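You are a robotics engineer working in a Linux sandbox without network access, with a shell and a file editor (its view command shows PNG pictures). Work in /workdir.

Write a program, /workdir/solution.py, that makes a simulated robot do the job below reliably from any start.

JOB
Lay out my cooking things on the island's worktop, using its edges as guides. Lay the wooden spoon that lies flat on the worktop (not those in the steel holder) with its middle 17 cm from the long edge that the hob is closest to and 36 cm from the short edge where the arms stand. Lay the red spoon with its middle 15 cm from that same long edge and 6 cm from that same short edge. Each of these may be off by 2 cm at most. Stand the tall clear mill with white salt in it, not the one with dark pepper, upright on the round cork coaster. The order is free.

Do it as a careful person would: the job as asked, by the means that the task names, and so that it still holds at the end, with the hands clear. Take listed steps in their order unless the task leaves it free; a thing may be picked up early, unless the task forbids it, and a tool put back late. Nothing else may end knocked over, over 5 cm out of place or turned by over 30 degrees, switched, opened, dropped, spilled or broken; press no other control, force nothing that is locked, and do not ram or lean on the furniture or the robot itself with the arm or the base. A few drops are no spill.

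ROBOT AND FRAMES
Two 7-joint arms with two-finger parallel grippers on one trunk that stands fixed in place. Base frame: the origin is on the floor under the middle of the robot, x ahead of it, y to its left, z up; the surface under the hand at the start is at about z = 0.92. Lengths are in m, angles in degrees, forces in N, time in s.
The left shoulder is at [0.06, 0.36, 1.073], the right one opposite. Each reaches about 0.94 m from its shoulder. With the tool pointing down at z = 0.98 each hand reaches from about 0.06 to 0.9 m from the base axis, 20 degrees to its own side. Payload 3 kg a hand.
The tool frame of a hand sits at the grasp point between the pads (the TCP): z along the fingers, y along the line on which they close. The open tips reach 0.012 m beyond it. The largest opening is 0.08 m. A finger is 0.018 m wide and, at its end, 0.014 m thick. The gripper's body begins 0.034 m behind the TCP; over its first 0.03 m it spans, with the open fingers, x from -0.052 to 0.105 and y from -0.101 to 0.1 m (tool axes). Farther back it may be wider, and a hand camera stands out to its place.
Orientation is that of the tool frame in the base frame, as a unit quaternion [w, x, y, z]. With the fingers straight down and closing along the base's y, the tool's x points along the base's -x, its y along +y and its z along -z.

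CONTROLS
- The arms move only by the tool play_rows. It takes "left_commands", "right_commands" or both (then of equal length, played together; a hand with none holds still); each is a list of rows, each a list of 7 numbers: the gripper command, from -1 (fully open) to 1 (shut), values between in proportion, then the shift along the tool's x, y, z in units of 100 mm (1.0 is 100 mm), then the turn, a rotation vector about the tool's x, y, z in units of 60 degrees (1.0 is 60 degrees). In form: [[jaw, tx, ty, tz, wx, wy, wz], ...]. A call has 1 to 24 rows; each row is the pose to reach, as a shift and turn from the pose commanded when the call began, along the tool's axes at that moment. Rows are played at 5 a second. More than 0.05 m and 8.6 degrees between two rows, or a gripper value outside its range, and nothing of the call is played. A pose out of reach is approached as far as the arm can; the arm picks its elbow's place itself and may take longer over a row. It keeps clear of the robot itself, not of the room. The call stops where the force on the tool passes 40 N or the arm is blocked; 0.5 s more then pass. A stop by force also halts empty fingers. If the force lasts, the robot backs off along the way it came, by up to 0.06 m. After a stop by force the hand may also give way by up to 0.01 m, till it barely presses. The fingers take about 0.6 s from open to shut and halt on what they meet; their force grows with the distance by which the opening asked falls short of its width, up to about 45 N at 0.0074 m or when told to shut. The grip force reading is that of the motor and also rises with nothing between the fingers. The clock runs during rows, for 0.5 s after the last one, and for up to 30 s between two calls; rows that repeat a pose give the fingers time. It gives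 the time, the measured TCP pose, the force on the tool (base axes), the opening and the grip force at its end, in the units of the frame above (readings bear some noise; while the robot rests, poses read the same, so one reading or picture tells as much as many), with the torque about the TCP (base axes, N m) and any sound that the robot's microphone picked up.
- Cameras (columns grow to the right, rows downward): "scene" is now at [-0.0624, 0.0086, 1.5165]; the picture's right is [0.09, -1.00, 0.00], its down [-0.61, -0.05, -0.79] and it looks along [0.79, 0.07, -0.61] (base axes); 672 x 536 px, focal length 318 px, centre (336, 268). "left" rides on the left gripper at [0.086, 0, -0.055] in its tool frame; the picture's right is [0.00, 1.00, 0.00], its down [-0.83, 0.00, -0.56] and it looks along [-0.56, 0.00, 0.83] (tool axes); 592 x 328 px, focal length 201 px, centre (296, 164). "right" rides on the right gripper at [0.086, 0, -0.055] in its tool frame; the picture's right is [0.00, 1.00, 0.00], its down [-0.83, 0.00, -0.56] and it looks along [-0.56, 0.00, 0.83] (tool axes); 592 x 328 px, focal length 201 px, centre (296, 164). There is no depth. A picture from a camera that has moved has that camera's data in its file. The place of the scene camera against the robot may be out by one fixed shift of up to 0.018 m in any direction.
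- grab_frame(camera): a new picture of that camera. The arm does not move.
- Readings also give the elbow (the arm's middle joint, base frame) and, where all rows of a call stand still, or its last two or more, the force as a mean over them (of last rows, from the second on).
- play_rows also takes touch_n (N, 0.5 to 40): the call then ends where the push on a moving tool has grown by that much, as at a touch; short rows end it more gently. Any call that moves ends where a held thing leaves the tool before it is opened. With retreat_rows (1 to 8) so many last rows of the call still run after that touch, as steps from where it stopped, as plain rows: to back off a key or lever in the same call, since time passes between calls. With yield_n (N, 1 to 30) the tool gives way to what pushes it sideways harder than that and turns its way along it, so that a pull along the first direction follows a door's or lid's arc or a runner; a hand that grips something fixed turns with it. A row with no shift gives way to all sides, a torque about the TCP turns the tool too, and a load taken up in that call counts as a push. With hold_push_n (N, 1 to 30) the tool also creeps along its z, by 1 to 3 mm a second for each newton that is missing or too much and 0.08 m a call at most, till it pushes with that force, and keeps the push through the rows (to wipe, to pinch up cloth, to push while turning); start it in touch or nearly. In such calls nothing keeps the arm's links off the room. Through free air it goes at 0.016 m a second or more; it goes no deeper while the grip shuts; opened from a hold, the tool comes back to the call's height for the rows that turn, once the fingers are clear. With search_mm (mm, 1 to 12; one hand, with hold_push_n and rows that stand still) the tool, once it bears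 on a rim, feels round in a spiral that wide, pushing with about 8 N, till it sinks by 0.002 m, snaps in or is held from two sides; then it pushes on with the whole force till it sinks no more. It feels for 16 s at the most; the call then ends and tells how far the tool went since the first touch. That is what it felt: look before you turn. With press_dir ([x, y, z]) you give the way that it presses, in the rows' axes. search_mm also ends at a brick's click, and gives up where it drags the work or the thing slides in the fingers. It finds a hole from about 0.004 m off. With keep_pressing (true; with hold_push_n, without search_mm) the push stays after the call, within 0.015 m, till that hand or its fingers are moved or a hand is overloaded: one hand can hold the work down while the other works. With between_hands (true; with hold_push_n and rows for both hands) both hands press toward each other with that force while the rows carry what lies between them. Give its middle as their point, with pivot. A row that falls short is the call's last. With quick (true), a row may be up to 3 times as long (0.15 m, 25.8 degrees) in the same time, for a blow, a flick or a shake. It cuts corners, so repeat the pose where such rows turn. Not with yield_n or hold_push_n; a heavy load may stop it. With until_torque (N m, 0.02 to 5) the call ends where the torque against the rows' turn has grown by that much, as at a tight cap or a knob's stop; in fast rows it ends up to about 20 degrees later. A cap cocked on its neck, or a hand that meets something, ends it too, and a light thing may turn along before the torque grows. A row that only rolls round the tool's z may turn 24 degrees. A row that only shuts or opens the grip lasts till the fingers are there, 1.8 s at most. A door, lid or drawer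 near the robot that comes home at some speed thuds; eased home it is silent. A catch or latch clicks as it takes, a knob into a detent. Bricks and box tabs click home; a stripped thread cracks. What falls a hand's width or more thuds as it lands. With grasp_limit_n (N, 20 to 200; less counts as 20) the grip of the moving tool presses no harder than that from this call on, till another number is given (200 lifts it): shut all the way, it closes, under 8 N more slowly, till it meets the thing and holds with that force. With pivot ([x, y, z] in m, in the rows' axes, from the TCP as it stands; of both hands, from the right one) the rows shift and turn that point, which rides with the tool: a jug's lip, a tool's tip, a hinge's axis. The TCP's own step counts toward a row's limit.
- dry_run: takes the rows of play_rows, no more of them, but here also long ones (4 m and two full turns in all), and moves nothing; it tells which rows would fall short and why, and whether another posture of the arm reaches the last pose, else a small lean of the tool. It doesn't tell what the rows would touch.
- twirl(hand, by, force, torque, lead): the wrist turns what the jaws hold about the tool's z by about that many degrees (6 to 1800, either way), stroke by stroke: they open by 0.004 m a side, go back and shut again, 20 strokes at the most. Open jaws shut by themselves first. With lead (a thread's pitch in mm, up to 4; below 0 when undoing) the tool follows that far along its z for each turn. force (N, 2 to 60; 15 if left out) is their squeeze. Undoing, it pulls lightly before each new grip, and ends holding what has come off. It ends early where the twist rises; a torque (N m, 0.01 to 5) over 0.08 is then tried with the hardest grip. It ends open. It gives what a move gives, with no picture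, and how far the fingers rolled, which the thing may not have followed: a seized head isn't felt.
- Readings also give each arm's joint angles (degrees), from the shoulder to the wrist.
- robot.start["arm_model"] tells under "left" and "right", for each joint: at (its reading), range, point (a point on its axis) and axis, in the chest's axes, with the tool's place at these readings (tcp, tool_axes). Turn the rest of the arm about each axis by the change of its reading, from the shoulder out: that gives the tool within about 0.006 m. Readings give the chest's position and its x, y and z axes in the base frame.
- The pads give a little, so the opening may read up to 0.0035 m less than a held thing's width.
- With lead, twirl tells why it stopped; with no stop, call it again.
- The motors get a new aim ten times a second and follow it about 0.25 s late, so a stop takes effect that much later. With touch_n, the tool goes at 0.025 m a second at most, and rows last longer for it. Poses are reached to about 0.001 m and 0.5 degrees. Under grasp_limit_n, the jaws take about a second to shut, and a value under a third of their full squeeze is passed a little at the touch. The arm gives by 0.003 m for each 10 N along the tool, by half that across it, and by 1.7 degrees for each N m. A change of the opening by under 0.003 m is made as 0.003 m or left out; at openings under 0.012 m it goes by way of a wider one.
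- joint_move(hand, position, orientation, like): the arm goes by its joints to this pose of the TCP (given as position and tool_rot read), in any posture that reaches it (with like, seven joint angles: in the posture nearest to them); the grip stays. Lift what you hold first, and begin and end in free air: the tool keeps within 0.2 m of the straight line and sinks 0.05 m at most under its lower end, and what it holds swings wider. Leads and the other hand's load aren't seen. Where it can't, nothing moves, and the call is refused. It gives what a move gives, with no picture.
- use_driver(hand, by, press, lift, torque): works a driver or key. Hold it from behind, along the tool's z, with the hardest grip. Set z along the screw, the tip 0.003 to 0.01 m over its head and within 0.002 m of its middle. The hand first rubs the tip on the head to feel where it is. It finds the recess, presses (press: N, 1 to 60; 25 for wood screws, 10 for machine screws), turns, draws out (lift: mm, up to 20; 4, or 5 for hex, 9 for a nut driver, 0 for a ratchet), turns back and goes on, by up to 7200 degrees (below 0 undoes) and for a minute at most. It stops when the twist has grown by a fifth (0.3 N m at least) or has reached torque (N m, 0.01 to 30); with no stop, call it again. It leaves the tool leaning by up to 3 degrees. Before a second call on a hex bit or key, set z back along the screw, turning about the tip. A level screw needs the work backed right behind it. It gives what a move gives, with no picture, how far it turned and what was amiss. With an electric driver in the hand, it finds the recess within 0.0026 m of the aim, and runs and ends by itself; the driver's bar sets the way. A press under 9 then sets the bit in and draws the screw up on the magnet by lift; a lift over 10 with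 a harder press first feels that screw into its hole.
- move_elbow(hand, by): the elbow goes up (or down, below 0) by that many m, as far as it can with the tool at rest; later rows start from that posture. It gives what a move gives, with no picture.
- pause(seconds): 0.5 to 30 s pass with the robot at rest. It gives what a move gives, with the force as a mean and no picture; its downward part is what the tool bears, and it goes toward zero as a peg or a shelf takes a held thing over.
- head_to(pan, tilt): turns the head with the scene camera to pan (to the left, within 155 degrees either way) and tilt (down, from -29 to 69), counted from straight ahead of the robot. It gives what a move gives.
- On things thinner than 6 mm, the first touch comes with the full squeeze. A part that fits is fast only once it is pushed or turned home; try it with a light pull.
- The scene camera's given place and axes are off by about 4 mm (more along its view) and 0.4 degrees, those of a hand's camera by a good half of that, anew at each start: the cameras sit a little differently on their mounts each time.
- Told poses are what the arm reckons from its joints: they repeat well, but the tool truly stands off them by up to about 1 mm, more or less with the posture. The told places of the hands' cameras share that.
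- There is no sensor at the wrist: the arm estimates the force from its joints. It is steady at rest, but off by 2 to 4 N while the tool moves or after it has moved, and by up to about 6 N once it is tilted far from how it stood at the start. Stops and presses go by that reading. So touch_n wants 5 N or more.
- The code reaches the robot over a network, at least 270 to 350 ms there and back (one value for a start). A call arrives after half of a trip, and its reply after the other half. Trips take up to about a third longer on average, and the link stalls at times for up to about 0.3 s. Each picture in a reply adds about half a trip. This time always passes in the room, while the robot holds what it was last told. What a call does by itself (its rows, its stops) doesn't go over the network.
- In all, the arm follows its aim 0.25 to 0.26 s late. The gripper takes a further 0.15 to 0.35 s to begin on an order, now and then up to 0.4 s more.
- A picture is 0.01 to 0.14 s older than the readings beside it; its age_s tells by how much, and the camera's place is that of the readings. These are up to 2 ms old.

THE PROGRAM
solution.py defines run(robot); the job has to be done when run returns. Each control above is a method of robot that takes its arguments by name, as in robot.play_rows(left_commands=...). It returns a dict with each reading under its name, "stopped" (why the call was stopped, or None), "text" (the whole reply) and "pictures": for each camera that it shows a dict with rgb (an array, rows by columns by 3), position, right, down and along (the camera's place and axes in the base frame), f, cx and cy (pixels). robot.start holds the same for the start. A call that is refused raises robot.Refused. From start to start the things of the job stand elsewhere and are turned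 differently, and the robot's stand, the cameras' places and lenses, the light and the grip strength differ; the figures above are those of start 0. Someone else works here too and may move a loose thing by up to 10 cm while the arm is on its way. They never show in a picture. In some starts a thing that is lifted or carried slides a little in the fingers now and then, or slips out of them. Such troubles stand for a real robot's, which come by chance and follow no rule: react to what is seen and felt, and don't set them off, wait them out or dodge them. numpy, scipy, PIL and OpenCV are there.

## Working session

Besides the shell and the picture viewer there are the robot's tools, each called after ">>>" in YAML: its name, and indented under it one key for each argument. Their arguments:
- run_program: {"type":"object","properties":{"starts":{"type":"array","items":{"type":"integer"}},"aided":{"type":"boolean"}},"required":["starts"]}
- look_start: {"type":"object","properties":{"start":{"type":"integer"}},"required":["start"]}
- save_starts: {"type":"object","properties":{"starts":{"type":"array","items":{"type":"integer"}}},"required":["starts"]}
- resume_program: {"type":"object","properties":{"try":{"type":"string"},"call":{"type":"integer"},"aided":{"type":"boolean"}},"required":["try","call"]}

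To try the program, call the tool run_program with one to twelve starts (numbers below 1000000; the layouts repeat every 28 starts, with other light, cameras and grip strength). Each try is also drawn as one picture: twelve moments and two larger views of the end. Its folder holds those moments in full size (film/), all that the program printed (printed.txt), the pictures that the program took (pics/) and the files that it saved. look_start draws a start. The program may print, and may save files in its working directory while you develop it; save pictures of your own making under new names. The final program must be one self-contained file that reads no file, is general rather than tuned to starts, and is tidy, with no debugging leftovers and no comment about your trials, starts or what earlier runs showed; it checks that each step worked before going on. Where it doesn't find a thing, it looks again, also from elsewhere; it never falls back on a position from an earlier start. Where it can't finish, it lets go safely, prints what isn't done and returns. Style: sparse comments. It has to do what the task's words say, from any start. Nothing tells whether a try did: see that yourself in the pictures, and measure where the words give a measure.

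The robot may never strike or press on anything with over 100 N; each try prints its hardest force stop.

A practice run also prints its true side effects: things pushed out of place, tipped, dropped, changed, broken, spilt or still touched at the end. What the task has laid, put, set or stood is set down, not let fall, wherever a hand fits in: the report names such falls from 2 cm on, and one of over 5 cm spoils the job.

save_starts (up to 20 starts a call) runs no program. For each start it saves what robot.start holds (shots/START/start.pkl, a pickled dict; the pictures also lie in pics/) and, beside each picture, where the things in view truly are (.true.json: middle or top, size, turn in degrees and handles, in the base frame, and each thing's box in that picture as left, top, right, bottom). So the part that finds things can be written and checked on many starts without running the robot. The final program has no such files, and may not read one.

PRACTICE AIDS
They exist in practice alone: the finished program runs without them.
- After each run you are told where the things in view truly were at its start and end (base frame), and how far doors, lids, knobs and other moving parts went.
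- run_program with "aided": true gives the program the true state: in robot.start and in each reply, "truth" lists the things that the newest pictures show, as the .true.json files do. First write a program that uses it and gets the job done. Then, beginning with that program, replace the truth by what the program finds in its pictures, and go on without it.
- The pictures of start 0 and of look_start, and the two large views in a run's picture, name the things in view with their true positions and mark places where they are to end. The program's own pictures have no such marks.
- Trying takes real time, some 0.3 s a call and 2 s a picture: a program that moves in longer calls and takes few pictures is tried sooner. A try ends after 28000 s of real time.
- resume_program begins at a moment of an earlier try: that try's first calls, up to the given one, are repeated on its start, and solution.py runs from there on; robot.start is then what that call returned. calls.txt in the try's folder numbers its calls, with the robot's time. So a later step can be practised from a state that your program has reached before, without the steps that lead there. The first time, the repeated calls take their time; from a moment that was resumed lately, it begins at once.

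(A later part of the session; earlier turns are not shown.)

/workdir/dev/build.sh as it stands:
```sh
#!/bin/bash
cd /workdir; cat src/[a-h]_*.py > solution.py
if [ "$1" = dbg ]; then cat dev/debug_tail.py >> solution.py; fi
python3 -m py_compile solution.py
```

```bash
cd /workdir && dev/build.sh && wc solution.py && sed -n 1,420p solution.py
```

```text
 1468  8349 70858 solution.py
"""Lay two spoons out by the island's edges and stand the salt mill on the coaster."""
import copy
import itertools

import cv2
import numpy as np
from scipy import ndimage, optimize
from scipy.spatial.transform import Rotation

TOP = 0.92
HEADROOM = 1.58  # the pendant lamps hang just above this
UP = np.array([0.0, 0.0, 1.0])
FINGERS_DOWN = np.diag([-1.0, 1.0, -1.0])
ASIDE = {"left": np.array([0.32, 0.62, 1.2]), "right": np.array([0.30, -0.66, 1.18])}

# length, middle from the long edge, middle from the short edge
SPOONS = {"wooden": (0.34, 0.17, 0.36), "red": (0.30, 0.15, 0.06)}
SPOON_Z, BOWL_R = TOP + 0.008, 0.024
COASTER_R, COASTER_H = 0.045, 0.006
HOLDER_R, HOLDER_H = 0.052, 0.20
UTENSIL_R, UTENSIL_H = 0.14, 0.41
MILL_R, MILL_H = 0.027, 0.40
SALT_R, SALT_LOW, SALT_HIGH = 0.022, 0.047, 0.21
HOB_H = 0.052
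TIP, FINGER = 0.012, 0.014
HAND_CAMERA = np.array([0.086, 0.0, -0.055])
HEAD = np.array([-0.14, 0.0, 1.5])


class Trouble(Exception):
    """A step that could not be done."""


class Refusal(Trouble):
    """A call that the robot did not take."""


class NoRoom(Trouble):
    """No way was found between the things on the worktop."""


# ---------------------------------------------------------------- geometry

def unit(v):
    v = np.asarray(v, float)
    return v / np.linalg.norm(v, axis=-1, keepdims=True)


def heading(angle):
    return np.stack([np.cos(angle), np.sin(angle)], -1)


def at_height(xy, z):
    xy = np.asarray(xy, float)
    return np.concatenate([xy, np.broadcast_to(z, xy.shape[:-1])[..., None]], -1)


def frame(z, x):
    """Tool axes (as columns) with this z and an x as near to the given one as can be."""
    z = unit(z)
    x = unit(x - z * np.sum(x * z, -1, keepdims=True))
    return np.stack([x, np.cross(z, x), z], -1)


def level_frame(yaw):
    return frame(at_height(heading(yaw), 0.0), UP)


def camera_pose(eye, target, image_up):
    """The tool pose that puts the hand's camera at eye, looking at target."""
    axes = frame(np.subtract(target, eye), np.asarray(image_up, float))
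    rot = axes @ rotation([0, np.arctan2(0.561, 0.828), 0])
    return np.asarray(eye) - rot @ HAND_CAMERA, rot


def turn_between(a, b):
    """The rotation vectors, in the base frame, that take the axes a to b."""
    m = b @ np.swapaxes(a, -1, -2)
    return Rotation.from_matrix(m.reshape(-1, 3, 3)).as_rotvec().reshape(m.shape[:-1])


def rotation(vectors):
    vectors = np.asarray(vectors, float)
    return Rotation.from_rotvec(vectors.reshape(-1, 3)).as_matrix().reshape(vectors.shape + (3,))


def blend(start, end, n):
    """n positions and n sets of axes on the straight way from the pose start (left out) to end."""
    s = np.arange(1, n + 1)[:, None] / n
    rots = rotation(s * turn_between(start[1], end[1])[..., None, :]) @ start[1][..., None, :, :]
    return start[0][..., None, :] + s * (end[0] - start[0])[..., None, :], rots


def legs(poses, counts):
    """The same through several poses, with so many steps on each leg."""
    positions, rots = zip(*(blend(a, b, n) for a, b, n in zip(poses, poses[1:], counts)))
    return np.concatenate(positions, -2), np.concatenate(rots, -3)


def segment_distance(p, a, b):
    d = b - a
    s = np.clip(np.sum((p - a) * d, -1) / max(d @ d, 1e-12), 0, 1)
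    return np.linalg.norm(p - a - s[..., None] * d, axis=-1)


# ---------------------------------------------------------------- arm model

# Chains of spheres round the right arm with all joints at zero, from its shoulder:
# link, first centre, last centre, radius, count.
SHAPE = [
    (1, (0, 0, .08), (0, 0, .19), .062, 3),
    (2, (0, 0, .22), (.06, .03, .29), .062, 3),
    (2, (.0825, .06, .316), (.0825, -.06, .316), .060, 3),
    (3, (.06, -.03, .345), (0, 0, .42), .062, 3),
    (4, (0, 0, .46), (0, .01, .5), .058, 2),
    (4, (0, .045, .53), (0, .07, .58), .047, 2),
    (4, (.017, .085, .6), (.017, .097, .71), .033, 4),
    (4, (-.017, .085, .6), (-.017, .097, .71), .033, 4),
    (4, (0, .04, .7), (0, .08, .7), .052, 2),
    (5, (0, 0, .7), (-.045, 0, .7), .052, 2),
    (5, (-.088, 0, .665), (-.088, 0, .72), .050, 3),
    (6, (-.088, 0, .76), (-.088, 0, .785), .046, 2),
    (6, (-.088, -.045, .785), (-.088, -.065, .785), .028, 2),
    (6, (-.088, -.075, .825), (-.088, .075, .825), .032, 6),
    (6, (-.088, -.082, .853), (-.088, .082, .853), .024, 7),
    (6, (-.045, 0, .84), (-.002, 0, .848), .022, 3),
    (6, (-.088, -.055, .88), (-.088, -.048, .908), .013, 3),
    (6, (-.088, .055, .88), (-.088, .048, .908), .013, 3),
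]
FOREARM_START, HAND_SPHERES = 16, 22
STRAIGHT_ELBOW = np.radians(26.8)


class ArmModel:
    """Kinematics and rough shape of one arm. Joint angles are in radians, any batch shape."""

    def __init__(self, start, side):
        told = start["arm_model"][side]
        chest = np.array(start["chest axes"], float).T
        origin = np.array(start["chest position"], float)
        self.q0 = np.radians(told["at"])
        self.low, self.high = np.radians(told["range"]).T
        self.low[3] = STRAIGHT_ELBOW
        self.points = np.array(told["point"]) @ chest.T + origin
        self.axes = unit(np.array(told["axis"]) @ chest.T)
        self.cross = np.array([np.cross(np.eye(3), a) for a in self.axes])
        self.tcp = chest @ told["tcp"] + origin
        self.tool = Rotation.from_matrix(chest @ np.array(told["tool_axes"]).T).as_matrix()
        self.shoulder = self.points[0]
        self.sign = 1.0 if side == "left" else -1.0
        zero = self.links(np.zeros(7))
        self.shape = []
        for link, first, last, _, count in SHAPE:
            centres = self.shoulder + np.linspace(first, last, count) * [1, -self.sign, 1]
            self.shape.append((link, (centres - zero[link][1]) @ zero[link][0]))
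        self.radii = np.concatenate([[r] * count for *_, r, count in SHAPE])

    def links(self, q):
        rot, shift, out = np.eye(3), np.zeros(3), []
        for i, (k, point) in enumerate(zip(self.cross, self.points)):
            angle = (q[..., i] - self.q0[i])[..., None, None]
            turn = np.eye(3) + np.sin(angle) * k + (1 - np.cos(angle)) * (k @ k)
            shift = shift + (rot @ (point - turn @ point)[..., None])[..., 0]
            rot = rot @ turn
            out.append((rot, shift))
        return out

    def pose(self, q):
        rot, shift = self.links(q)[-1]
        return rot @ self.tcp + shift, rot @ self.tool

    def spheres(self, q):
        links = self.links(q)
        return np.concatenate([c @ np.swapaxes(links[i][0], -1, -2) + links[i][1][..., None, :]
                               for i, c in self.shape], -2)

    def solve(self, q, position, rot, rounds):
        """Least joint motion from q to the pose, as the arm does it; also gives the miss."""
        for left in range(rounds, -1, -1):
            links = self.links(q)
            tip = links[-1][0] @ self.tcp + links[-1][1]
            miss = np.concatenate([position - tip, 0.3 * turn_between(links[-1][0] @ self.tool, rot)], -1)
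            if not left:
                return q, np.linalg.norm(miss, axis=-1)
            axes = np.stack([r @ a for (r, _), a in zip(links, self.axes)], -2)
            points = np.stack([r @ p + t for (r, t), p in zip(links, self.points)], -2)
            jac = np.concatenate([np.cross(axes, tip[..., None, :] - points), 0.3 * axes], -1)
            for _ in range(2):
                square = np.swapaxes(jac, -1, -2) @ jac + 1e-4 * np.eye(6)
                step = (jac @ np.linalg.solve(square, miss[..., None]))[..., 0]
                jac[((q < self.low + 0.041) & (step < 0)) | ((q > self.high - 0.041) & (step > 0))] = 0
            step *= 0.3 / np.maximum(0.3, np.abs(step).max(-1, keepdims=True))
            q = np.clip(q + step, self.low + 0.04, self.high - 0.04)

    def follow(self, q, positions, rots):
        """Postures along paths of poses (the axis before the last counts the steps) and the worst miss."""
        out, worst = [], 0.0
        for i in range(positions.shape[-2]):
            q, miss = self.solve(q, positions[..., i, :], rots[..., i, :, :], 3)
            out.append(q)
            worst = np.maximum(worst, miss)
        return np.stack(out, -2), worst

    def strain(self, q):
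        """A cost for joints near their stops and for an upper arm that leans back or is wound up."""
        slack = np.minimum(q - self.low, self.high - q)
        slack[..., 3] += 0.2
        return (6 * np.maximum(0.45 - slack, 0).sum(-1) + 3 * np.maximum(-0.3 - q[..., 1], 0)
                + 2 * np.maximum(np.abs(q[..., [0, 2]]) - 1.5, 0).sum(-1))


# ---------------------------------------------------------------- obstacles

def post_distance(p, xy, radius, height):
    side = np.linalg.norm(p[..., :2] - xy, axis=-1) - radius
    above = p[..., 2] - TOP - height
    return np.hypot(np.maximum(side, 0), np.maximum(above, 0)) + np.minimum(np.maximum(side, above), 0)


def box_distance(p, low, high):
    out = np.maximum(low - p, p - high)
    return np.linalg.norm(np.maximum(out, 0), axis=-1) + np.minimum(out.max(-1), 0)


class Utensils:
    """The space that the holder's utensils may fill: a funnel, carved down by pictures."""
    CELL, HALF = 0.008, 32

    def __init__(self, holder):
        self.origin = at_height(holder - self.CELL * self.HALF, TOP + HOLDER_H - 0.12)
        index = np.stack(np.mgrid[:2 * self.HALF + 1, :2 * self.HALF + 1, :52], -1)
        self.cells = self.origin + self.CELL * index
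        height = self.cells[..., 2] - TOP
        width = np.interp(height, [HOLDER_H, UTENSIL_H - 0.05], [HOLDER_R, UTENSIL_R])
        self.filled = ((np.linalg.norm(self.cells[..., :2] - holder, axis=-1) < width)
                       & (height > HOLDER_H - 0.01) & (height < UTENSIL_H))
        self.update()

    def keep_rods(self):
        """Drop all that is not near a straight rod from the holder's mouth."""
        index = np.argwhere(self.filled)
        mouth = index[index[:, 2] == index[:, 2].min()][::3] if len(index) else index
        rods = np.zeros_like(self.filled)
        for start in mouth:
            along = np.round(start + np.linspace(0, 1, 14)[:, None, None] * (index - start)).astype(int)
            rods[tuple(index[self.filled[tuple(along.T)].all(1)].T)] = True
        self.filled &= ndimage.distance_transform_edt(~rods) * self.CELL < 0.025
        self.update()

    def update(self):
        self.field = ndimage.distance_transform_edt(~self.filled) * self.CELL

    def distance(self, p):
        index = (p - self.origin) / self.CELL
        inside = np.clip(index, 0, np.array(self.field.shape) - 1)
        near = ndimage.map_coordinates(self.field, np.moveaxis(inside, -1, 0), order=1)
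        return near + self.CELL * (np.linalg.norm(index - inside, axis=-1) + (near > 0))


class World:
    """What has been seen so far."""

    def __init__(self):
        self.hob = self.holder = self.utensils = self.mill = self.coaster = None
        self.corner = self.inward = None
        self.spoons = {}

    def from_edges(self, xy):
        """How far in from the long and from the short edge."""
        return (xy - self.corner) @ self.inward.T

    def by_edges(self, from_long, from_short):
        return self.corner + np.linalg.solve(self.inward, [from_long, from_short])

    def distance(self, p, with_mill=True):
        """From points to the things that stand on the worktop."""
        d = np.full(p.shape[:-1], 1.0)
        if self.hob is not None:
            d = np.minimum(d, box_distance(p, at_height(self.hob[0], 0.0), at_height(self.hob[1], TOP + HOB_H)))
        if self.holder is not None:
            d = np.minimum(d, post_distance(p, self.holder, HOLDER_R, HOLDER_H))
            d = np.minimum(d, self.utensils.distance(p))
        if with_mill and self.mill is not None:
            d = np.minimum(d, post_distance(p, self.mill, MILL_R, MILL_H))
        return d

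    def clearance(self, model, q, hand_at=None):
        """The arm's least gap to anything. hand_at names what the hand itself may come close to."""
        centres = model.spheres(q)
        spots = centres.copy()
        if hand_at == "worktop":
            spots[..., -HAND_SPHERES:, 2] = np.maximum(spots[..., -HAND_SPHERES:, 2], TOP + 0.15)
        d = self.distance(spots, with_mill=False)
        flat = np.minimum(spots[..., 2] - TOP, HEADROOM + 0.03 - spots[..., 2])
        d = np.minimum(d, np.minimum(flat, 0.98 - np.abs(centres[..., 1])))
        if self.mill is not None:
            arm = slice(-HAND_SPHERES if hand_at == "mill" else None)
            d[..., arm] = np.minimum(d[..., arm], post_distance(centres[..., arm, :], self.mill, MILL_R, MILL_H))
        outer = centres[..., FOREARM_START:, :]
        for y in (1, -1):
            trunk = post_distance(outer, model.shoulder[:2] * [1, y], 0.09, model.shoulder[2] + 0.05 - TOP)
            d[..., FOREARM_START:] = np.minimum(d[..., FOREARM_START:], trunk)
        d = np.minimum(d, np.linalg.norm(centres - HEAD, axis=-1) - 0.13)
        return (d - model.radii).min(-1)


# ---------------------------------------------------------------- seeing

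def ramp(x, low, high):
    return np.clip((x - low) / (high - low), 0, 1)


def grid(low, high, step):
    return np.stack(np.meshgrid(*(np.arange(a, b, step) for a, b in zip(low, high)), indexing="ij"), -1)


def climb(score, guess, steps):
    """The nearest peak of a score."""
    guess = np.asarray(guess, float)
    simplex = np.vstack([guess, guess + np.diag(steps)])
    options = {"initial_simplex": simplex, "xatol": 1e-4, "fatol": 1e-4}
    return optimize.minimize(lambda x: -score(x), guess, method="Nelder-Mead", options=options).x


class View:
    """A picture, with its colours taken relative to the worktop's, and what the robot hides in it."""

    def __init__(self, picture, camera, rig):
        self.eye = np.array(picture["position"], float)
        self.axes = np.array([picture[key] for key in ("right", "down", "along")], float)
        self.f, self.centre = float(picture["f"]), np.array([picture["cx"], picture["cy"]]) - 0.5
        rgb = cv2.GaussianBlur(np.asarray(picture["rgb"], np.float32), (0, 0), 0.7) + 4
        self.depth = np.full(rgb.shape[:2], 9.0, np.float32)
        for arm in (rig.left, rig.right):
            centres, radii = arm.model.spheres(arm.q), arm.model.radii
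            if arm.side == camera:
                self.hide_fingers(arm)
            else:
                for centre, radius in zip(centres, radii):
                    self.hide_ball(centre, radius + 0.02)
        log = np.log(rgb)
        log -= self.worktop_colour(log)
        red, yellow, light = log[..., 0] - log[..., 1], log[..., 1] - log[..., 2], log.mean(-1)
        pink = red - 0.9 * yellow
        tint = np.hypot(red, yellow)
        self.maps = {
            "worktop": ramp(tint, 0.2, 0.12) * ramp(np.exp(light), 0.45, 0.85),
            "light": light,
            "steel": ramp(tint, 0.24, 0.16) * ramp(light, -0.05, -0.18) * ramp(light, -0.9, -0.65),
            "salt": (ramp(pink, 0.02, 0.07) * ramp(pink, 0.2, 0.14) * ramp(red, 0.03, 0.07)
                     * ramp(red, 0.28, 0.21) * ramp(light, -0.62, -0.48)),
            "wooden": (ramp(yellow, 0.08, 0.28) * ramp(red, 0.03, 0.12) * ramp(pink, 0.3, 0.15)
                       * ramp(light, -1.1, -0.8)),
            "red": ramp(pink, 0.15, 0.55) * ramp(light, -1.4, -1.1),
            "utensil": (red > 0.1) * (tint > 0.17) * 1.0,
        }

    def project(self, points):
        local = (points - self.eye) @ self.axes.T
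        depth = local[..., 2]
        return self.centre + self.f * local[..., :2] / np.maximum(depth, 1e-3)[..., None], depth

    def hide(self, mask, depth):
        self.depth[mask > 0] = np.minimum(self.depth[mask > 0], depth)

    def hide_hull(self, points, depth=None):
        pixels, depths = self.project(points)
        if (depths > 0.02).sum() < 3:
            return
        hull = cv2.convexHull(np.clip(pixels[depths > 0.02], -5000, 5000).round().astype(np.int32))
        mask = cv2.fillConvexPoly(np.zeros(self.depth.shape, np.uint8), hull, 1)
        self.hide(mask, depths.mean() if depth is None else depth)

    def hide_ball(self, centre, radius):
        axes = frame(centre - self.eye, self.axes[0] + 0.01)
        self.hide_hull(centre + radius * heading(np.arange(10) * np.pi / 5) @ axes[:, :2].T)

    def hide_post(self, xy, radius, low, high):
        ring = xy + radius * heading(np.arange(16) * np.pi / 8)
        self.hide_hull(np.concatenate([at_height(ring, TOP + low), at_height(ring, TOP + high)]))

    def hide_fingers(self, arm):
        position, rot = arm.pose
        for side in (1, -1):
            corners = [(x, side * (arm.width / 2 + y), z) for x in (-0.013, 0.013)
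                       for y, z in ((-0.003, 0.015), (0.018, 0.015), (-0.003, -0.012), (0.03, -0.036), (0, -0.036))]
            self.hide_hull(position + np.array(corners) @ rot.T, 0.0)
        self.depth[-16:] = 0.0

    def worktop_colour(self, log):
        pixels = grid((2, 2), log.shape[1::-1], 5).reshape(-1, 2)
        rays = np.c_[(pixels - self.centre) / self.f, np.ones(len(pixels))] @ self.axes
        x, y, _ = (self.eye + rays * (TOP - self.eye[2]) / np.minimum(rays[:, 2:], -1e-3)).T
        u, v = pixels.T
        on_top = (0.35 < x) & (x < 1.2) & (-0.8 < y) & (y < 0.35) & (self.depth[v, u] > 8)
        colours = log[v, u][on_top] if on_top.sum() > 20 else log[v, u]
        light = colours.mean(-1)
        plain = (np.ptp(colours, axis=-1) < 0.36) & (light > np.percentile(light, 75) - 0.3)
        return np.median(colours[plain] if plain.any() else colours, axis=0)

    def sample(self, name, points):
        """A map's values at points in space, and whether each point is in plain view."""
        pixels, depth = self.project(points)
        where = np.moveaxis(pixels[..., ::-1], -1, 0)
        seen = (depth > 0.02) & (depth < ndimage.map_coordinates(self.depth, where, order=0, cval=0.0))
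        return ndimage.map_coordinates(self.maps[name], where, order=1), seen

    def contrast(self, name, inner, outer):
        """How much more the map shows on inner than on outer points, and the share of them in view."""
        (a, seen_a), (b, seen_b) = self.sample(name, inner), self.sample(name, outer)
        seen = seen_a & seen_b
        weight = seen / np.sum((inner - self.eye) ** 2, -1)
        return ((a - b) * weight).sum(-1) / np.maximum(weight.sum(-1), 1e-6), seen.mean(-1)


def fit_line(points):
    """The line that most of the points lie on, as a point and a direction."""
    if len(points) < 25:
        return None
    pairs = points[np.random.default_rng(0).integers(len(points), size=(200, 2))]
```

```bash
cd /workdir && sed -n 420,940p solution.py
```

```text
    pairs = points[np.random.default_rng(0).integers(len(points), size=(200, 2))]
    pairs = pairs[np.linalg.norm(pairs[:, 0] - pairs[:, 1], axis=-1) > 0.05]
    if not len(pairs):
        return None
    normals = unit(pairs[:, 1] - pairs[:, 0])[:, ::-1] * [1, -1]
    near = np.abs(np.einsum("kpi,ki->kp", points - pairs[:, :1], normals)) < 0.003
    points = points[near[near.sum(1).argmax()]]
    if len(points) < 25:
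        return None
    middle = points.mean(0)
    return middle, np.linalg.svd(points - middle, full_matrices=False)[2][0]


def slab(view, high, step):
    """A plan of the worktop: cell places, the worktop map, what is in view, and the slab's own cells."""
    cells = grid((0.1, -1.2), high, step)
    white, seen = view.sample("worktop", at_height(cells, TOP))
    labels, count = ndimage.label(ndimage.binary_opening((white > 0.5) & seen, np.ones((5, 5))))
    if not count:
        return cells, white, seen, labels > 0
    return cells, white, seen, labels == 1 + np.bincount(labels.ravel())[1:].argmax()


def find_edges(view):
    """The worktop's near corner on the hob's side, and the inward normals of its long and its short edge."""
    cells, _, seen, top = slab(view, (1.3, 0.9), 0.002)
    lines = []
    for places, clear, inside in ((cells[:, ::-1], seen[:, ::-1], top[:, ::-1]),
                                  (cells.swapaxes(0, 1), seen.T, top.T)):
        row, first = np.arange(len(inside)), inside.argmax(1)
        sure = (first > 5) & clear[row, first - 5] & clear[row, first - 1]
        lines.append(fit_line((places[row, first] + places[row, first - 1])[sure] / 2))
    if None in lines:
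        return None
    middle = cells[top].mean(0)
    inward = np.array([direction[::-1] * [1, -1] for _, direction in lines])
    inward *= np.sign([n @ (middle - point) for n, (point, _) in zip(inward, lines)])[:, None]
    if abs(inward[0] @ inward[1]) > 0.06:
        return None
    return np.linalg.solve(inward, [n @ point for n, (point, _) in zip(inward, lines)]), inward


def find_hob(view):
    """The lowest and highest corner of the big dark patch in the worktop."""
    cells, white, seen, top = slab(view, (2.3, 0.9), 0.005)
    if not top.any():
        return None
    hull = cv2.fillConvexPoly(np.zeros(top.shape, np.uint8), cv2.convexHull(cv2.findNonZero(top.astype(np.uint8))), 1)
    dark = ndimage.binary_closing((hull > 0) & ~top & seen, np.ones((3, 3)))
    labels, count = ndimage.label(cv2.morphologyEx(dark.astype(np.uint8), cv2.MORPH_OPEN, np.ones((51, 51))))
    if not count:
        return None
    hob = labels == 1 + np.bincount(labels.ravel())[1:].argmax()
    x, y = np.where(hob[..., None], cells, np.nan).transpose(2, 0, 1)
    x, y = x[:, hob.any(0)], y[hob.any(1)]
    low = [np.median(np.nanmin(x, 0)), np.percentile(np.nanmin(y, 1), 75)]
    return np.array(low), np.array([np.median(np.nanmax(x, 0)), np.median(np.nanmax(y, 1))])


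def column_outline(view, foot, axis, radius, low, high, rim):
    """Pairs of points just inside and just outside a cylinder's outline: its flanks and its two ends."""
    foot, axis = foot[..., None, :], np.broadcast_to(axis, foot.shape)[..., None, :]
    sight = foot - view.eye
    away = sight - axis * np.sum(sight * axis, -1, keepdims=True)
    span = np.maximum(np.linalg.norm(away, axis=-1, keepdims=True), 1.5 * radius)
    away = unit(away)
    side = np.cross(axis, away)
    sine = radius / span
    heights = np.tile(np.linspace(low + 0.012, high - 0.012, 9), 2)[:, None]
    flanks = np.repeat([1, -1], 9)[:, None] * side * np.sqrt(1 - sine ** 2) - away * sine
    points, normals = [foot + axis * heights + radius * flanks], [flanks]
    for level, outward, angles in ((low, -1, np.linspace(-0.6, 0.6, 4)), (high, 1, np.linspace(-1.2, 1.2, 8))):
        angles = angles[:, None]
        face_seen = np.sign(outward * (-np.sum(sight * axis, -1, keepdims=True) - level))
        arc = face_seen * away * np.cos(angles) + side * np.sin(angles)
        spots = foot + axis * level + radius * arc
        ray = unit(spots - view.eye)
        points.append(spots)
        normal = unit(np.cross(ray, np.cross(axis, arc)))
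        normals.append(normal * np.sign(np.sum(normal * (outward * axis + arc), -1, keepdims=True)))
    points, normals = np.concatenate(points, -2), np.concatenate(normals, -2)
    width = np.maximum(rim, 1.5 * np.linalg.norm(points - view.eye, axis=-1, keepdims=True) / view.f)
    return points - width * normals, points + width * normals


def salt_score(view, foot, rim, axis=UP):
    """How well the mill's salt fits the view with the mill's foot there, weighed by how much shows."""
    fit, share = view.contrast("salt", *column_outline(view, foot, axis, SALT_R, SALT_LOW, SALT_HIGH, rim))
    return fit * np.sqrt(share)


def holder_score(view, foot, rim):
    """The same for the holder: steel walls that stand out, and a dark mouth behind the near rim."""
    inner, outer = (p[..., :18, :] for p in column_outline(view, foot, UP, HOLDER_R, 0.04, HOLDER_H, rim))
    near = np.arctan2(*(view.eye - foot)[..., 1::-1].T).T[..., None] + np.radians(np.linspace(-60, 60, 11))
    lip = foot[..., None, :] + at_height(HOLDER_R * heading(near), HOLDER_H)
    drop = 1.3 * max(rim, 1.5 * np.linalg.norm(view.eye - foot, axis=-1).mean() / view.f) * UP
    total = 0.0
    for inner, outer, signed, full in ((inner, outer, False, 0.25), (lip - drop, lip + drop, True, 0.5)):
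        (a, seen_a), (b, seen_b) = view.sample("light", inner), view.sample("light", outer)
        step = np.clip((a - b if signed else np.abs(a - b)) / full, -1, 1)
        total = total + (step * view.sample("steel", inner)[0] * (seen_a & seen_b)).mean(-1) / 2
    return total


def find_post(views, score, low, high, level=0.0):
    """The best place for an upright thing between two corners, and each view's score for it."""
    def scores(xy, rim):
        return np.array([score(view, at_height(xy, TOP + level), rim) for view in views])

    places = grid(low, high, 0.007).reshape(-1, 2)
    best = places[scores(places, 0.01).sum(0).argmax()]
    for rim in (0.006, 0.0025):
        best = climb(lambda xy: scores(xy, rim).sum(), best, [0.004, 0.004])
    return best, scores(best, 0.006)


def carve(utensils, view, tolerance):
    """Take out of the funnel all that this view shows to be free of utensils."""
    cells = utensils.cells[utensils.filled]
    reach = 2 * int(view.f * tolerance / np.linalg.norm(cells.mean(0) - view.eye) + 1) + 1
    disc = cv2.getStructuringElement(cv2.MORPH_ELLIPSE, (reach, reach))
    view.maps["near utensil"] = cv2.dilate(view.maps["utensil"], disc)
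    near, seen = view.sample("near utensil", cells)
    utensils.filled[utensils.filled] = (near > 0.01) | ~seen
    utensils.update()


def flat_plan(view, name, world, height, margin):
    """The cells of the open worktop that show a colour."""
    cells = grid((0.2, -0.7), (1.05, 0.65), 0.003)
    value, seen = view.sample(name, at_height(cells, height))
    on_top = (world.from_edges(cells) > -margin).all(-1)
    return cells, value * (seen & on_top & (world.distance(at_height(cells, TOP), with_mill=False) > 0))


def find_coaster(view, world):
    z = TOP + COASTER_H
    cells, cork = flat_plan(view, "wooden", world, z, 0.0)
    radius = np.linalg.norm(grid((-22, -22), (23, 23), 1), axis=-1) * 0.003
    disc, ring = radius < COASTER_R - 0.004, np.abs(radius - COASTER_R - 0.012) < 0.006
    match = cv2.filter2D(cork.astype(np.float32), -1, (disc / disc.sum() - ring / ring.sum()).astype(np.float32))
    if match.max() < 0.5:
        return None
    return fit_coaster(view, cells[np.unravel_index(match.argmax(), match.shape)])


def fit_coaster(view, guess):
    spokes = heading(np.arange(48) * np.pi / 24)

    def fit(xy, rim):
        rings = (at_height(xy + (COASTER_R + d) * spokes, TOP + 0.75 * COASTER_H) for d in (-rim, rim))
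        return view.contrast("wooden", *rings)

    for rim in (0.008, 0.003):
        guess = climb(lambda xy: fit(xy, rim)[0], guess, [0.003, 0.003])
    score, share = fit(guess, 0.006)
    return guess if score > 0.55 and share > 0.4 else None


def spoon_outline(length, rim):
    """Pairs of points inside and outside a spoon that lies along x, bowl ahead; the ends count more."""
    stem = np.linspace(-length / 2 + 0.008, length / 2 - 0.088, 18)
    angles = np.radians(np.outer([1, -1], [5, 15, 30, 50, 75, 100, 120, 135, 150]).ravel())
    bowl = heading(angles) * [0.041, 0.023] + [length / 2 - 0.041, 0]
    points = np.vstack([np.c_[stem, [0.006] * 18], np.c_[stem, [-0.006] * 18], bowl, [[-length / 2, 0]] * 6])
    normals = np.vstack([[[0, 1]] * 18, [[0, -1]] * 18, unit(heading(angles) / [0.041, 0.023]), [[-1, 0]] * 6])
    inset = np.r_[[min(rim, 0.006)] * 36, [rim] * 24][:, None]
    return points - inset * normals, points + rim * normals


def spoon_score(view, name, place, rim, lift=0.0):
    """place is the middle and the bowl's heading."""
    along = heading(place[..., 2])[..., None, :]
    across = along[..., ::-1] * [-1, 1]
    outline = (at_height(place[..., None, :2] + p[:, :1] * along + p[:, 1:] * across, SPOON_Z + lift)
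               for p in spoon_outline(SPOONS[name][0], rim))
    return view.contrast(name, *outline)


def fit_spoon(view, name, guess, least_share):
    for rim in (0.007, 0.003):
        guess = climb(lambda place: spoon_score(view, name, place, rim)[0], guess, [0.005, 0.005, 0.03])
    score, share = spoon_score(view, name, guess, 0.006)
    return guess if score > 0.6 and share > least_share else None


def find_spoon(view, name, world, least_share=0.7):
    cells, value = flat_plan(view, name, world, SPOON_Z, 0.05)
    points = cells[value > 0.5]
    if name == "wooden" and world.coaster is not None:
        points = points[np.linalg.norm(points - world.coaster, axis=-1) > COASTER_R + 0.005]
    angles = np.radians(np.arange(0, 180, 1.5))
    for _ in range(4):
        if len(points) < 60:
            break
        offsets = np.round(points @ heading(angles + np.pi / 2).T / 0.003).astype(int) + 500
        votes = np.array([np.convolve(np.bincount(o, minlength=1000), np.ones(4), "same") for o in offsets.T])
        k, offset = np.unravel_index(votes.argmax(), votes.shape)
        on_line = np.abs(offsets[:, k] - offset) <= 3
        axes = heading(angles[k] + np.array([0, np.pi / 2]))
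        centre = np.median(points[on_line] @ axes.T, axis=0) @ axes
        middles = centre + np.arange(-0.2, 0.2, 0.004)[:, None] * axes[0]
        places = np.vstack([at_height(middles, angles[k]), at_height(middles, angles[k] - np.pi)])
        score, share = spoon_score(view, name, places, 0.007)
        place = fit_spoon(view, name, places[(score * np.sqrt(share)).argmax()], least_share)
        if place is not None:
            return place
        points = points[~on_line]
    return None


# ---------------------------------------------------------------- moving

def tightness(gap, roomy=0.06):
    """A cost that is nil for a roomy gap and grows fast as it closes."""
    return 30 * (np.maximum(roomy - gap, 0) / roomy) ** 2 + 1000 * np.maximum(0.012 - gap, 0)


def between(a, b, n):
    return a[..., None, :] + np.linspace(0, 1, n)[:, None] * (b - a)[..., None, :]


class Rig:
    """The robot, its newest readings and its two arms."""

    def __init__(self, robot, world):
        self.robot, self.world, self.now = robot, world, robot.start
        self.rng = np.random.default_rng(0)
        self.left, self.right = Arm(self, "left"), Arm(self, "right")

    def call(self, name, **arguments):
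        try:
            reply = getattr(self.robot, name)(**arguments)
        except self.robot.Refused as refusal:
            raise Refusal(f"{name} was refused: {refusal}") from None
        if "left_position" in reply:
            self.now = reply
        return reply

    def picture(self, camera):
        return View(self.call("grab_frame", camera=camera)["pictures"][camera], camera, self)


class Arm:
    def __init__(self, rig, side):
        self.rig, self.side = rig, side
        self.model = ArmModel(rig.now, side)
        self.jaw = -1.0

    @property
    def q(self):
        return np.radians(self.rig.now[self.side + "_joint angles"])

    @property
    def pose(self):
        w, x, y, z = self.rig.now[self.side + "_tool_rot"]
        return np.array(self.rig.now[self.side + "_position"], float), Rotation.from_quat([x, y, z, w]).as_matrix()

    @property
    def width(self):
        return self.rig.now[self.side + "_grip_width"]

    def look(self):
        return self.rig.picture(self.side)

    def rows(self, poses):
        position, rot = self.pose
        return [[self.jaw, *((p - position) @ rot / 0.1).tolist(),
                 *(turn_between(rot, r) @ rot / np.radians(60)).tolist()] for p, r in poses]

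    def play(self, poses, **options):
        """Play poses that lie a row apart; gives the reason if the arm was stopped."""
        for i in range(0, len(poses), 20):
            rows = {self.side + "_commands": self.rows(poses[i:i + 20])}
            stopped = self.rig.call("play_rows", **rows, **options)["stopped"]
            if stopped:
                return stopped
            if np.linalg.norm(self.pose[0] - poses[i:i + 20][-1][0]) > 0.008:
                return "it fell short"
        return None

    def line(self, *poses, step=0.03, turn=6.0, **options):
        """Go in straight lines through the poses, by at most step and turn in a row."""
        rows, last = [], self.pose
        for pose in poses:
            n = max(np.linalg.norm(pose[0] - last[0]) / step,
                    np.degrees(np.linalg.norm(turn_between(last[1], pose[1]))) / turn, 1)
            rows += zip(*blend(last, pose, int(np.ceil(n))))
            last = pose
        return self.play(rows, **options)

    def move(self, *poses, **options):
        stopped = self.line(*poses, **options)
        if stopped:
            raise Trouble(f"the {self.side} arm was stopped: {stopped}")

    def shift(self, by, **options):
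        position, rot = self.pose
        return self.line((position + by, rot), **options)

    def grip(self, opening, rows=3, **options):
        self.jaw = float(1 - opening / 0.04)
        rows = {self.side + "_commands": [[self.jaw, 0, 0, 0, 0, 0, 0]] * rows}
        return self.rig.call("play_rows", **rows, **options)["stopped"]

    def postures(self, position, rot, count, rounds=25):
        """Postures for the poses, from many first guesses, and whether each gets there."""
        model, rng = self.model, self.rig.rng
        usual = np.radians([-20, 30, 30, 80, 30, 60, 0])
        seeds = usual + rng.normal(size=(count, 7)) * np.radians([30, 30, 35, 20, 45, 30, 70])
        seeds[:count // 4] = self.q + rng.normal(size=(count // 4, 7)) * 0.25
        seeds[0] = self.q
        q, miss = model.solve(np.clip(seeds, model.low, model.high), position, rot, rounds)
        return q, miss < 0.001

    def route(self, goals, costs):
        """The cheapest free way by the joints to one of the goal postures."""
        model, world, start = self.model, self.rig.world, self.q
        room = np.minimum(world.clearance(model, goals), world.clearance(model, start))

        def rate(paths, room):
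            gap = world.clearance(model, paths).min(-1)
            length = np.linalg.norm(np.diff(paths, axis=-2), axis=-1).sum(-1)
            return length + 2 * (tightness(gap) - tightness(room)), gap > np.minimum(0.025, room - 0.004)

        cost, free = rate(between(start, goals, 30), room)
        options = [(c + extra, [goal]) for c, extra, goal, ok in zip(cost, costs, goals, free) if ok]
        best = np.argmin(cost + costs)
        if not free[best] or cost[best] > np.linalg.norm(goals[best] - start) + 2:
            pick = self.rig.rng.choice(np.argsort(costs + np.linalg.norm(goals - start, axis=-1))[:4], 400)
            ends = goals[pick]
            vias = start + self.rig.rng.uniform(0.1, 0.9, (400, 1)) * (ends - start)
            vias = np.clip(vias + self.rig.rng.normal(0, 0.4, (400, 7)), model.low + 0.1, model.high - 0.1)
            cost, free = rate(np.concatenate([between(start, vias, 18), between(vias, ends, 18)], -2), room[pick])
            options += [(c + costs[i] + 0.5, [via, goals[i]]) for c, i, via, ok in zip(cost, pick, vias, free) if ok]
        if not options:
            raise Trouble(f"no free way for the {self.side} arm")
        return min(options, key=lambda option: option[0])[1]

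    def swing(self, goal, depth=0):
        """A joint move, cut into parts where the tool would stray too far for one."""
        start = self.q
        tips = self.model.pose(between(start, goal, 15))[0]
        fits = (segment_distance(tips, tips[0], tips[-1]).max() < 0.12
                and tips[:, 2].min() > min(tips[0, 2], tips[-1, 2]) - 0.03)
        if fits or depth >= 3:
            position, rot = self.model.pose(goal)
            x, y, z, w = Rotation.from_matrix(rot).as_quat().tolist()
            try:
                reply = self.rig.call("joint_move", hand=self.side, position=position.tolist(),
                                      orientation=[w, x, y, z], like=np.degrees(goal).tolist())
            except Refusal:
                if depth >= 3:
                    raise
            else:
                if reply["stopped"]:
                    raise Trouble(f"the {self.side} arm was stopped: {reply['stopped']}")
                return
        self.swing((start + goal) / 2, depth + 1)
        self.swing(goal, depth + 1)

    def go_to_posture(self, goals, costs):
        for q in self.route(goals, costs):
            self.swing(q)

    def go(self, *poses):
        """Go through free air to one of the poses, the earlier the better, in a posture that has room."""
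        pick = np.arange(120 * len(poses)) % len(poses)
        q, ok = self.postures(*(np.array(part)[pick] for part in zip(*poses)), len(pick))
        gap = self.rig.world.clearance(self.model, q)
        ok &= gap > 0.02
        if not ok.any():
            raise Trouble(f"no room for the {self.side} hand at {np.round(poses[0][0], 2)}")
        q = q[ok]
        costs = tightness(gap[ok]) + self.model.strain(q) + 0.7 * pick[ok]
        keep = np.argsort(costs + np.linalg.norm(q - self.q, axis=-1))[:30]
        self.go_to_posture(q[keep], costs[keep])


# ---------------------------------------------------------------- looking round

class Scout:
    """Takes the pictures and keeps the world up to date."""

    def __init__(self, rig):
        self.rig, self.world = rig, rig.world
        self.head_error = np.zeros(3)
        self.mill_views = []

    def look(self, camera):
        view = self.rig.picture(camera)
        if camera == "scene":
            view.eye += self.head_error
        if self.world.holder is not None:
            view.hide_post(self.world.holder, HOLDER_R + 0.004, 0, HOLDER_H)
        return view

    def look_round(self):
        return [self.look(camera) for camera in ("left", "scene", "right")]

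    def arms_aside(self):
        arms = self.rig.left, self.rig.right
        drawn_back = np.array([[0.36, 0.42, 1.2], [0.36, arms[1].pose[0][1], 1.2]])
        for goals in (drawn_back, ASIDE.values()):
            count = 1 + int(max(np.linalg.norm(goal - arm.pose[0]) for goal, arm in zip(goals, arms)) / 0.04)
            rows = {arm.side + "_commands": arm.rows(zip(*blend(arm.pose, (goal, FINGERS_DOWN), count)))
                    for goal, arm in zip(goals, arms)}
            if self.rig.call("play_rows", **rows)["stopped"]:
                raise Trouble("the arms were stopped on their way aside")

    def beside_holder(self, arm, turn=0.0):
        """Bring a hand's camera to its own side of the holder."""
        holder = self.world.holder
        offset = np.array([-0.02, 0.42] if arm.side == "left" else [-0.13, -0.42])
        offset = rotation([0, 0, turn])[:2, :2] @ offset
        target = at_height(holder + [0.1, 0], TOP + 0.15)
        arm.go(*(camera_pose(at_height(holder + offset + [d, 0], TOP + 0.44), target, UP) for d in (0, -0.06)))

    def survey(self):
        """Find what stands on the worktop: the hob, the holder with its utensils, and the mill."""
        world = self.world
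        self.arms_aside()
        for pan, tilt in ((-5, 36), (-20, 30), (10, 42)):
            self.rig.call("head_to", pan=pan, tilt=tilt)
            front = self.look("scene")
            rough, score = find_post([front], holder_score, (0.45, -0.7), (1.1, 0.3))
            hob, edges = find_hob(front), find_edges(front)
            if score[0] > 0.45 and hob and edges:
                break
        else:
            raise Trouble("the worktop, the hob and the utensil holder cannot be made out")
        world.corner, world.inward = edges
        world.hob, world.holder, world.utensils = hob, rough, Utensils(rough)
        sides = []
        for arm, turn in ((self.rig.right, 0.0), (self.rig.left, 0.0), (self.rig.left, 0.9)):
            self.beside_holder(arm, turn)
            sides.append(arm.look())
        world.holder, _ = find_post(sides, holder_score, rough - 0.07, rough + 0.07)
        error, sight = at_height(world.holder - rough, 0), unit(at_height(rough, TOP + HOLDER_H) - front.eye)
        self.head_error = error - sight * (sight @ error)
        front.eye += self.head_error
        low, high = find_hob(front) or hob
        world.hob, world.utensils = (low - [0.015, 0], high), Utensils(world.holder)
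        views = [front] + sides
        for view in views:
            view.hide_post(world.holder, HOLDER_R + 0.004, 0, HOLDER_H)
        self.spot_mill(views)
        for view in views:
            self.trim_utensils(view, 0.012 if view is front else 0.008)
        self.look_over_holder(0.0)

    def trim_utensils(self, view, tolerance):
        view = copy.deepcopy(view)
        if self.world.mill is not None:
            view.hide_post(self.world.mill, MILL_R + 0.01, 0, MILL_H)
        carve(self.world.utensils, view, tolerance)

    def look_over_holder(self, turn):
        """Narrow the utensils down from above, where the plain worktop lies behind them."""
        holder = self.world.holder
        eye, target = holder + 0.2 * heading(2.4 + turn), at_height(holder + [0.02, -0.03], TOP + 0.27)
        self.rig.left.go(*(camera_pose(at_height(eye, TOP + height), target, UP) for height in (0.58, 0.55)))
        self.trim_utensils(self.look("left"), 0.008)
        self.world.utensils.keep_rods()

    def spot_mill(self, views):
        """Take the mill to stand where at least two of the views agree."""
        place, scores = find_post(views, salt_score, (0.28, -0.85), (1.15, 0.15))
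        if np.sort(scores)[-2] < 0.35:
            return False
        self.world.mill, self.mill_views = place, [v for v, score in zip(views, scores) if score > 0.35]
        return True

    def find_mill(self):
        views = self.look_round()
        for turn, arm in itertools.product((0.0, 0.45), (self.rig.left, self.rig.right)):
            if self.spot_mill(views):
                return
            self.beside_holder(arm, turn * arm.model.sign)
            views.append(self.look(arm.side))
        if not self.spot_mill(views):
            raise Trouble("the salt mill is not to be seen standing")

    def mill_in_place(self):
        """Check from the right hand that the mill is still there, and sharpen its place."""
        world, view = self.world, self.look("right")
        place, score = find_post([view], salt_score, world.mill - 0.13, world.mill + 0.13)
        if score[0] < 0.3 or np.linalg.norm(place - world.mill) > 0.015:
            if score[0] > 0.45:
                world.mill = place
            self.mill_views = []
            return False
        self.mill_views = self.mill_views[-3:] + [view]
        world.mill, _ = find_post(self.mill_views + [view], salt_score, place - 0.015, place + 0.015)
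        return True

    def flat_things(self):
        """From above, find the worktop's edges, the spoons and the coaster."""
        world, edges, spoons = self.world, None, {}
        for from_long, from_short in ((0.24, 0.09), (0.32, 0.15), (0.4, 0.21)):
            target = at_height(world.by_edges(from_long, from_short), TOP)
            self.rig.left.go(*(camera_pose(target + [dx, dy, 0.48], target, [1, 0, 0])
                               for dx, dy in ((0.025, 0), (0.065, 0), (0.065, 0.08), (0.085, 0.16))))
            view = self.look("left")
            edges = edges or find_edges(view)
            if edges:
                world.corner, world.inward = edges
            self.spot_coaster([view])
            places = {name: find_spoon(view, name, world) for name in SPOONS if name not in spoons}
            spoons.update({name: place for name, place in places.items() if place is not None})
            if edges and len(spoons) == len(SPOONS):
                break
        world.spoons = spoons
        if not edges:
            raise Trouble("the worktop's edges cannot be made out from above")

    def spot_coaster(self, views):
        """Place the coaster by the views that show it, each surer across its line of sight than along it."""
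        world, places, weights = self.world, [], []
        for view in views:
```

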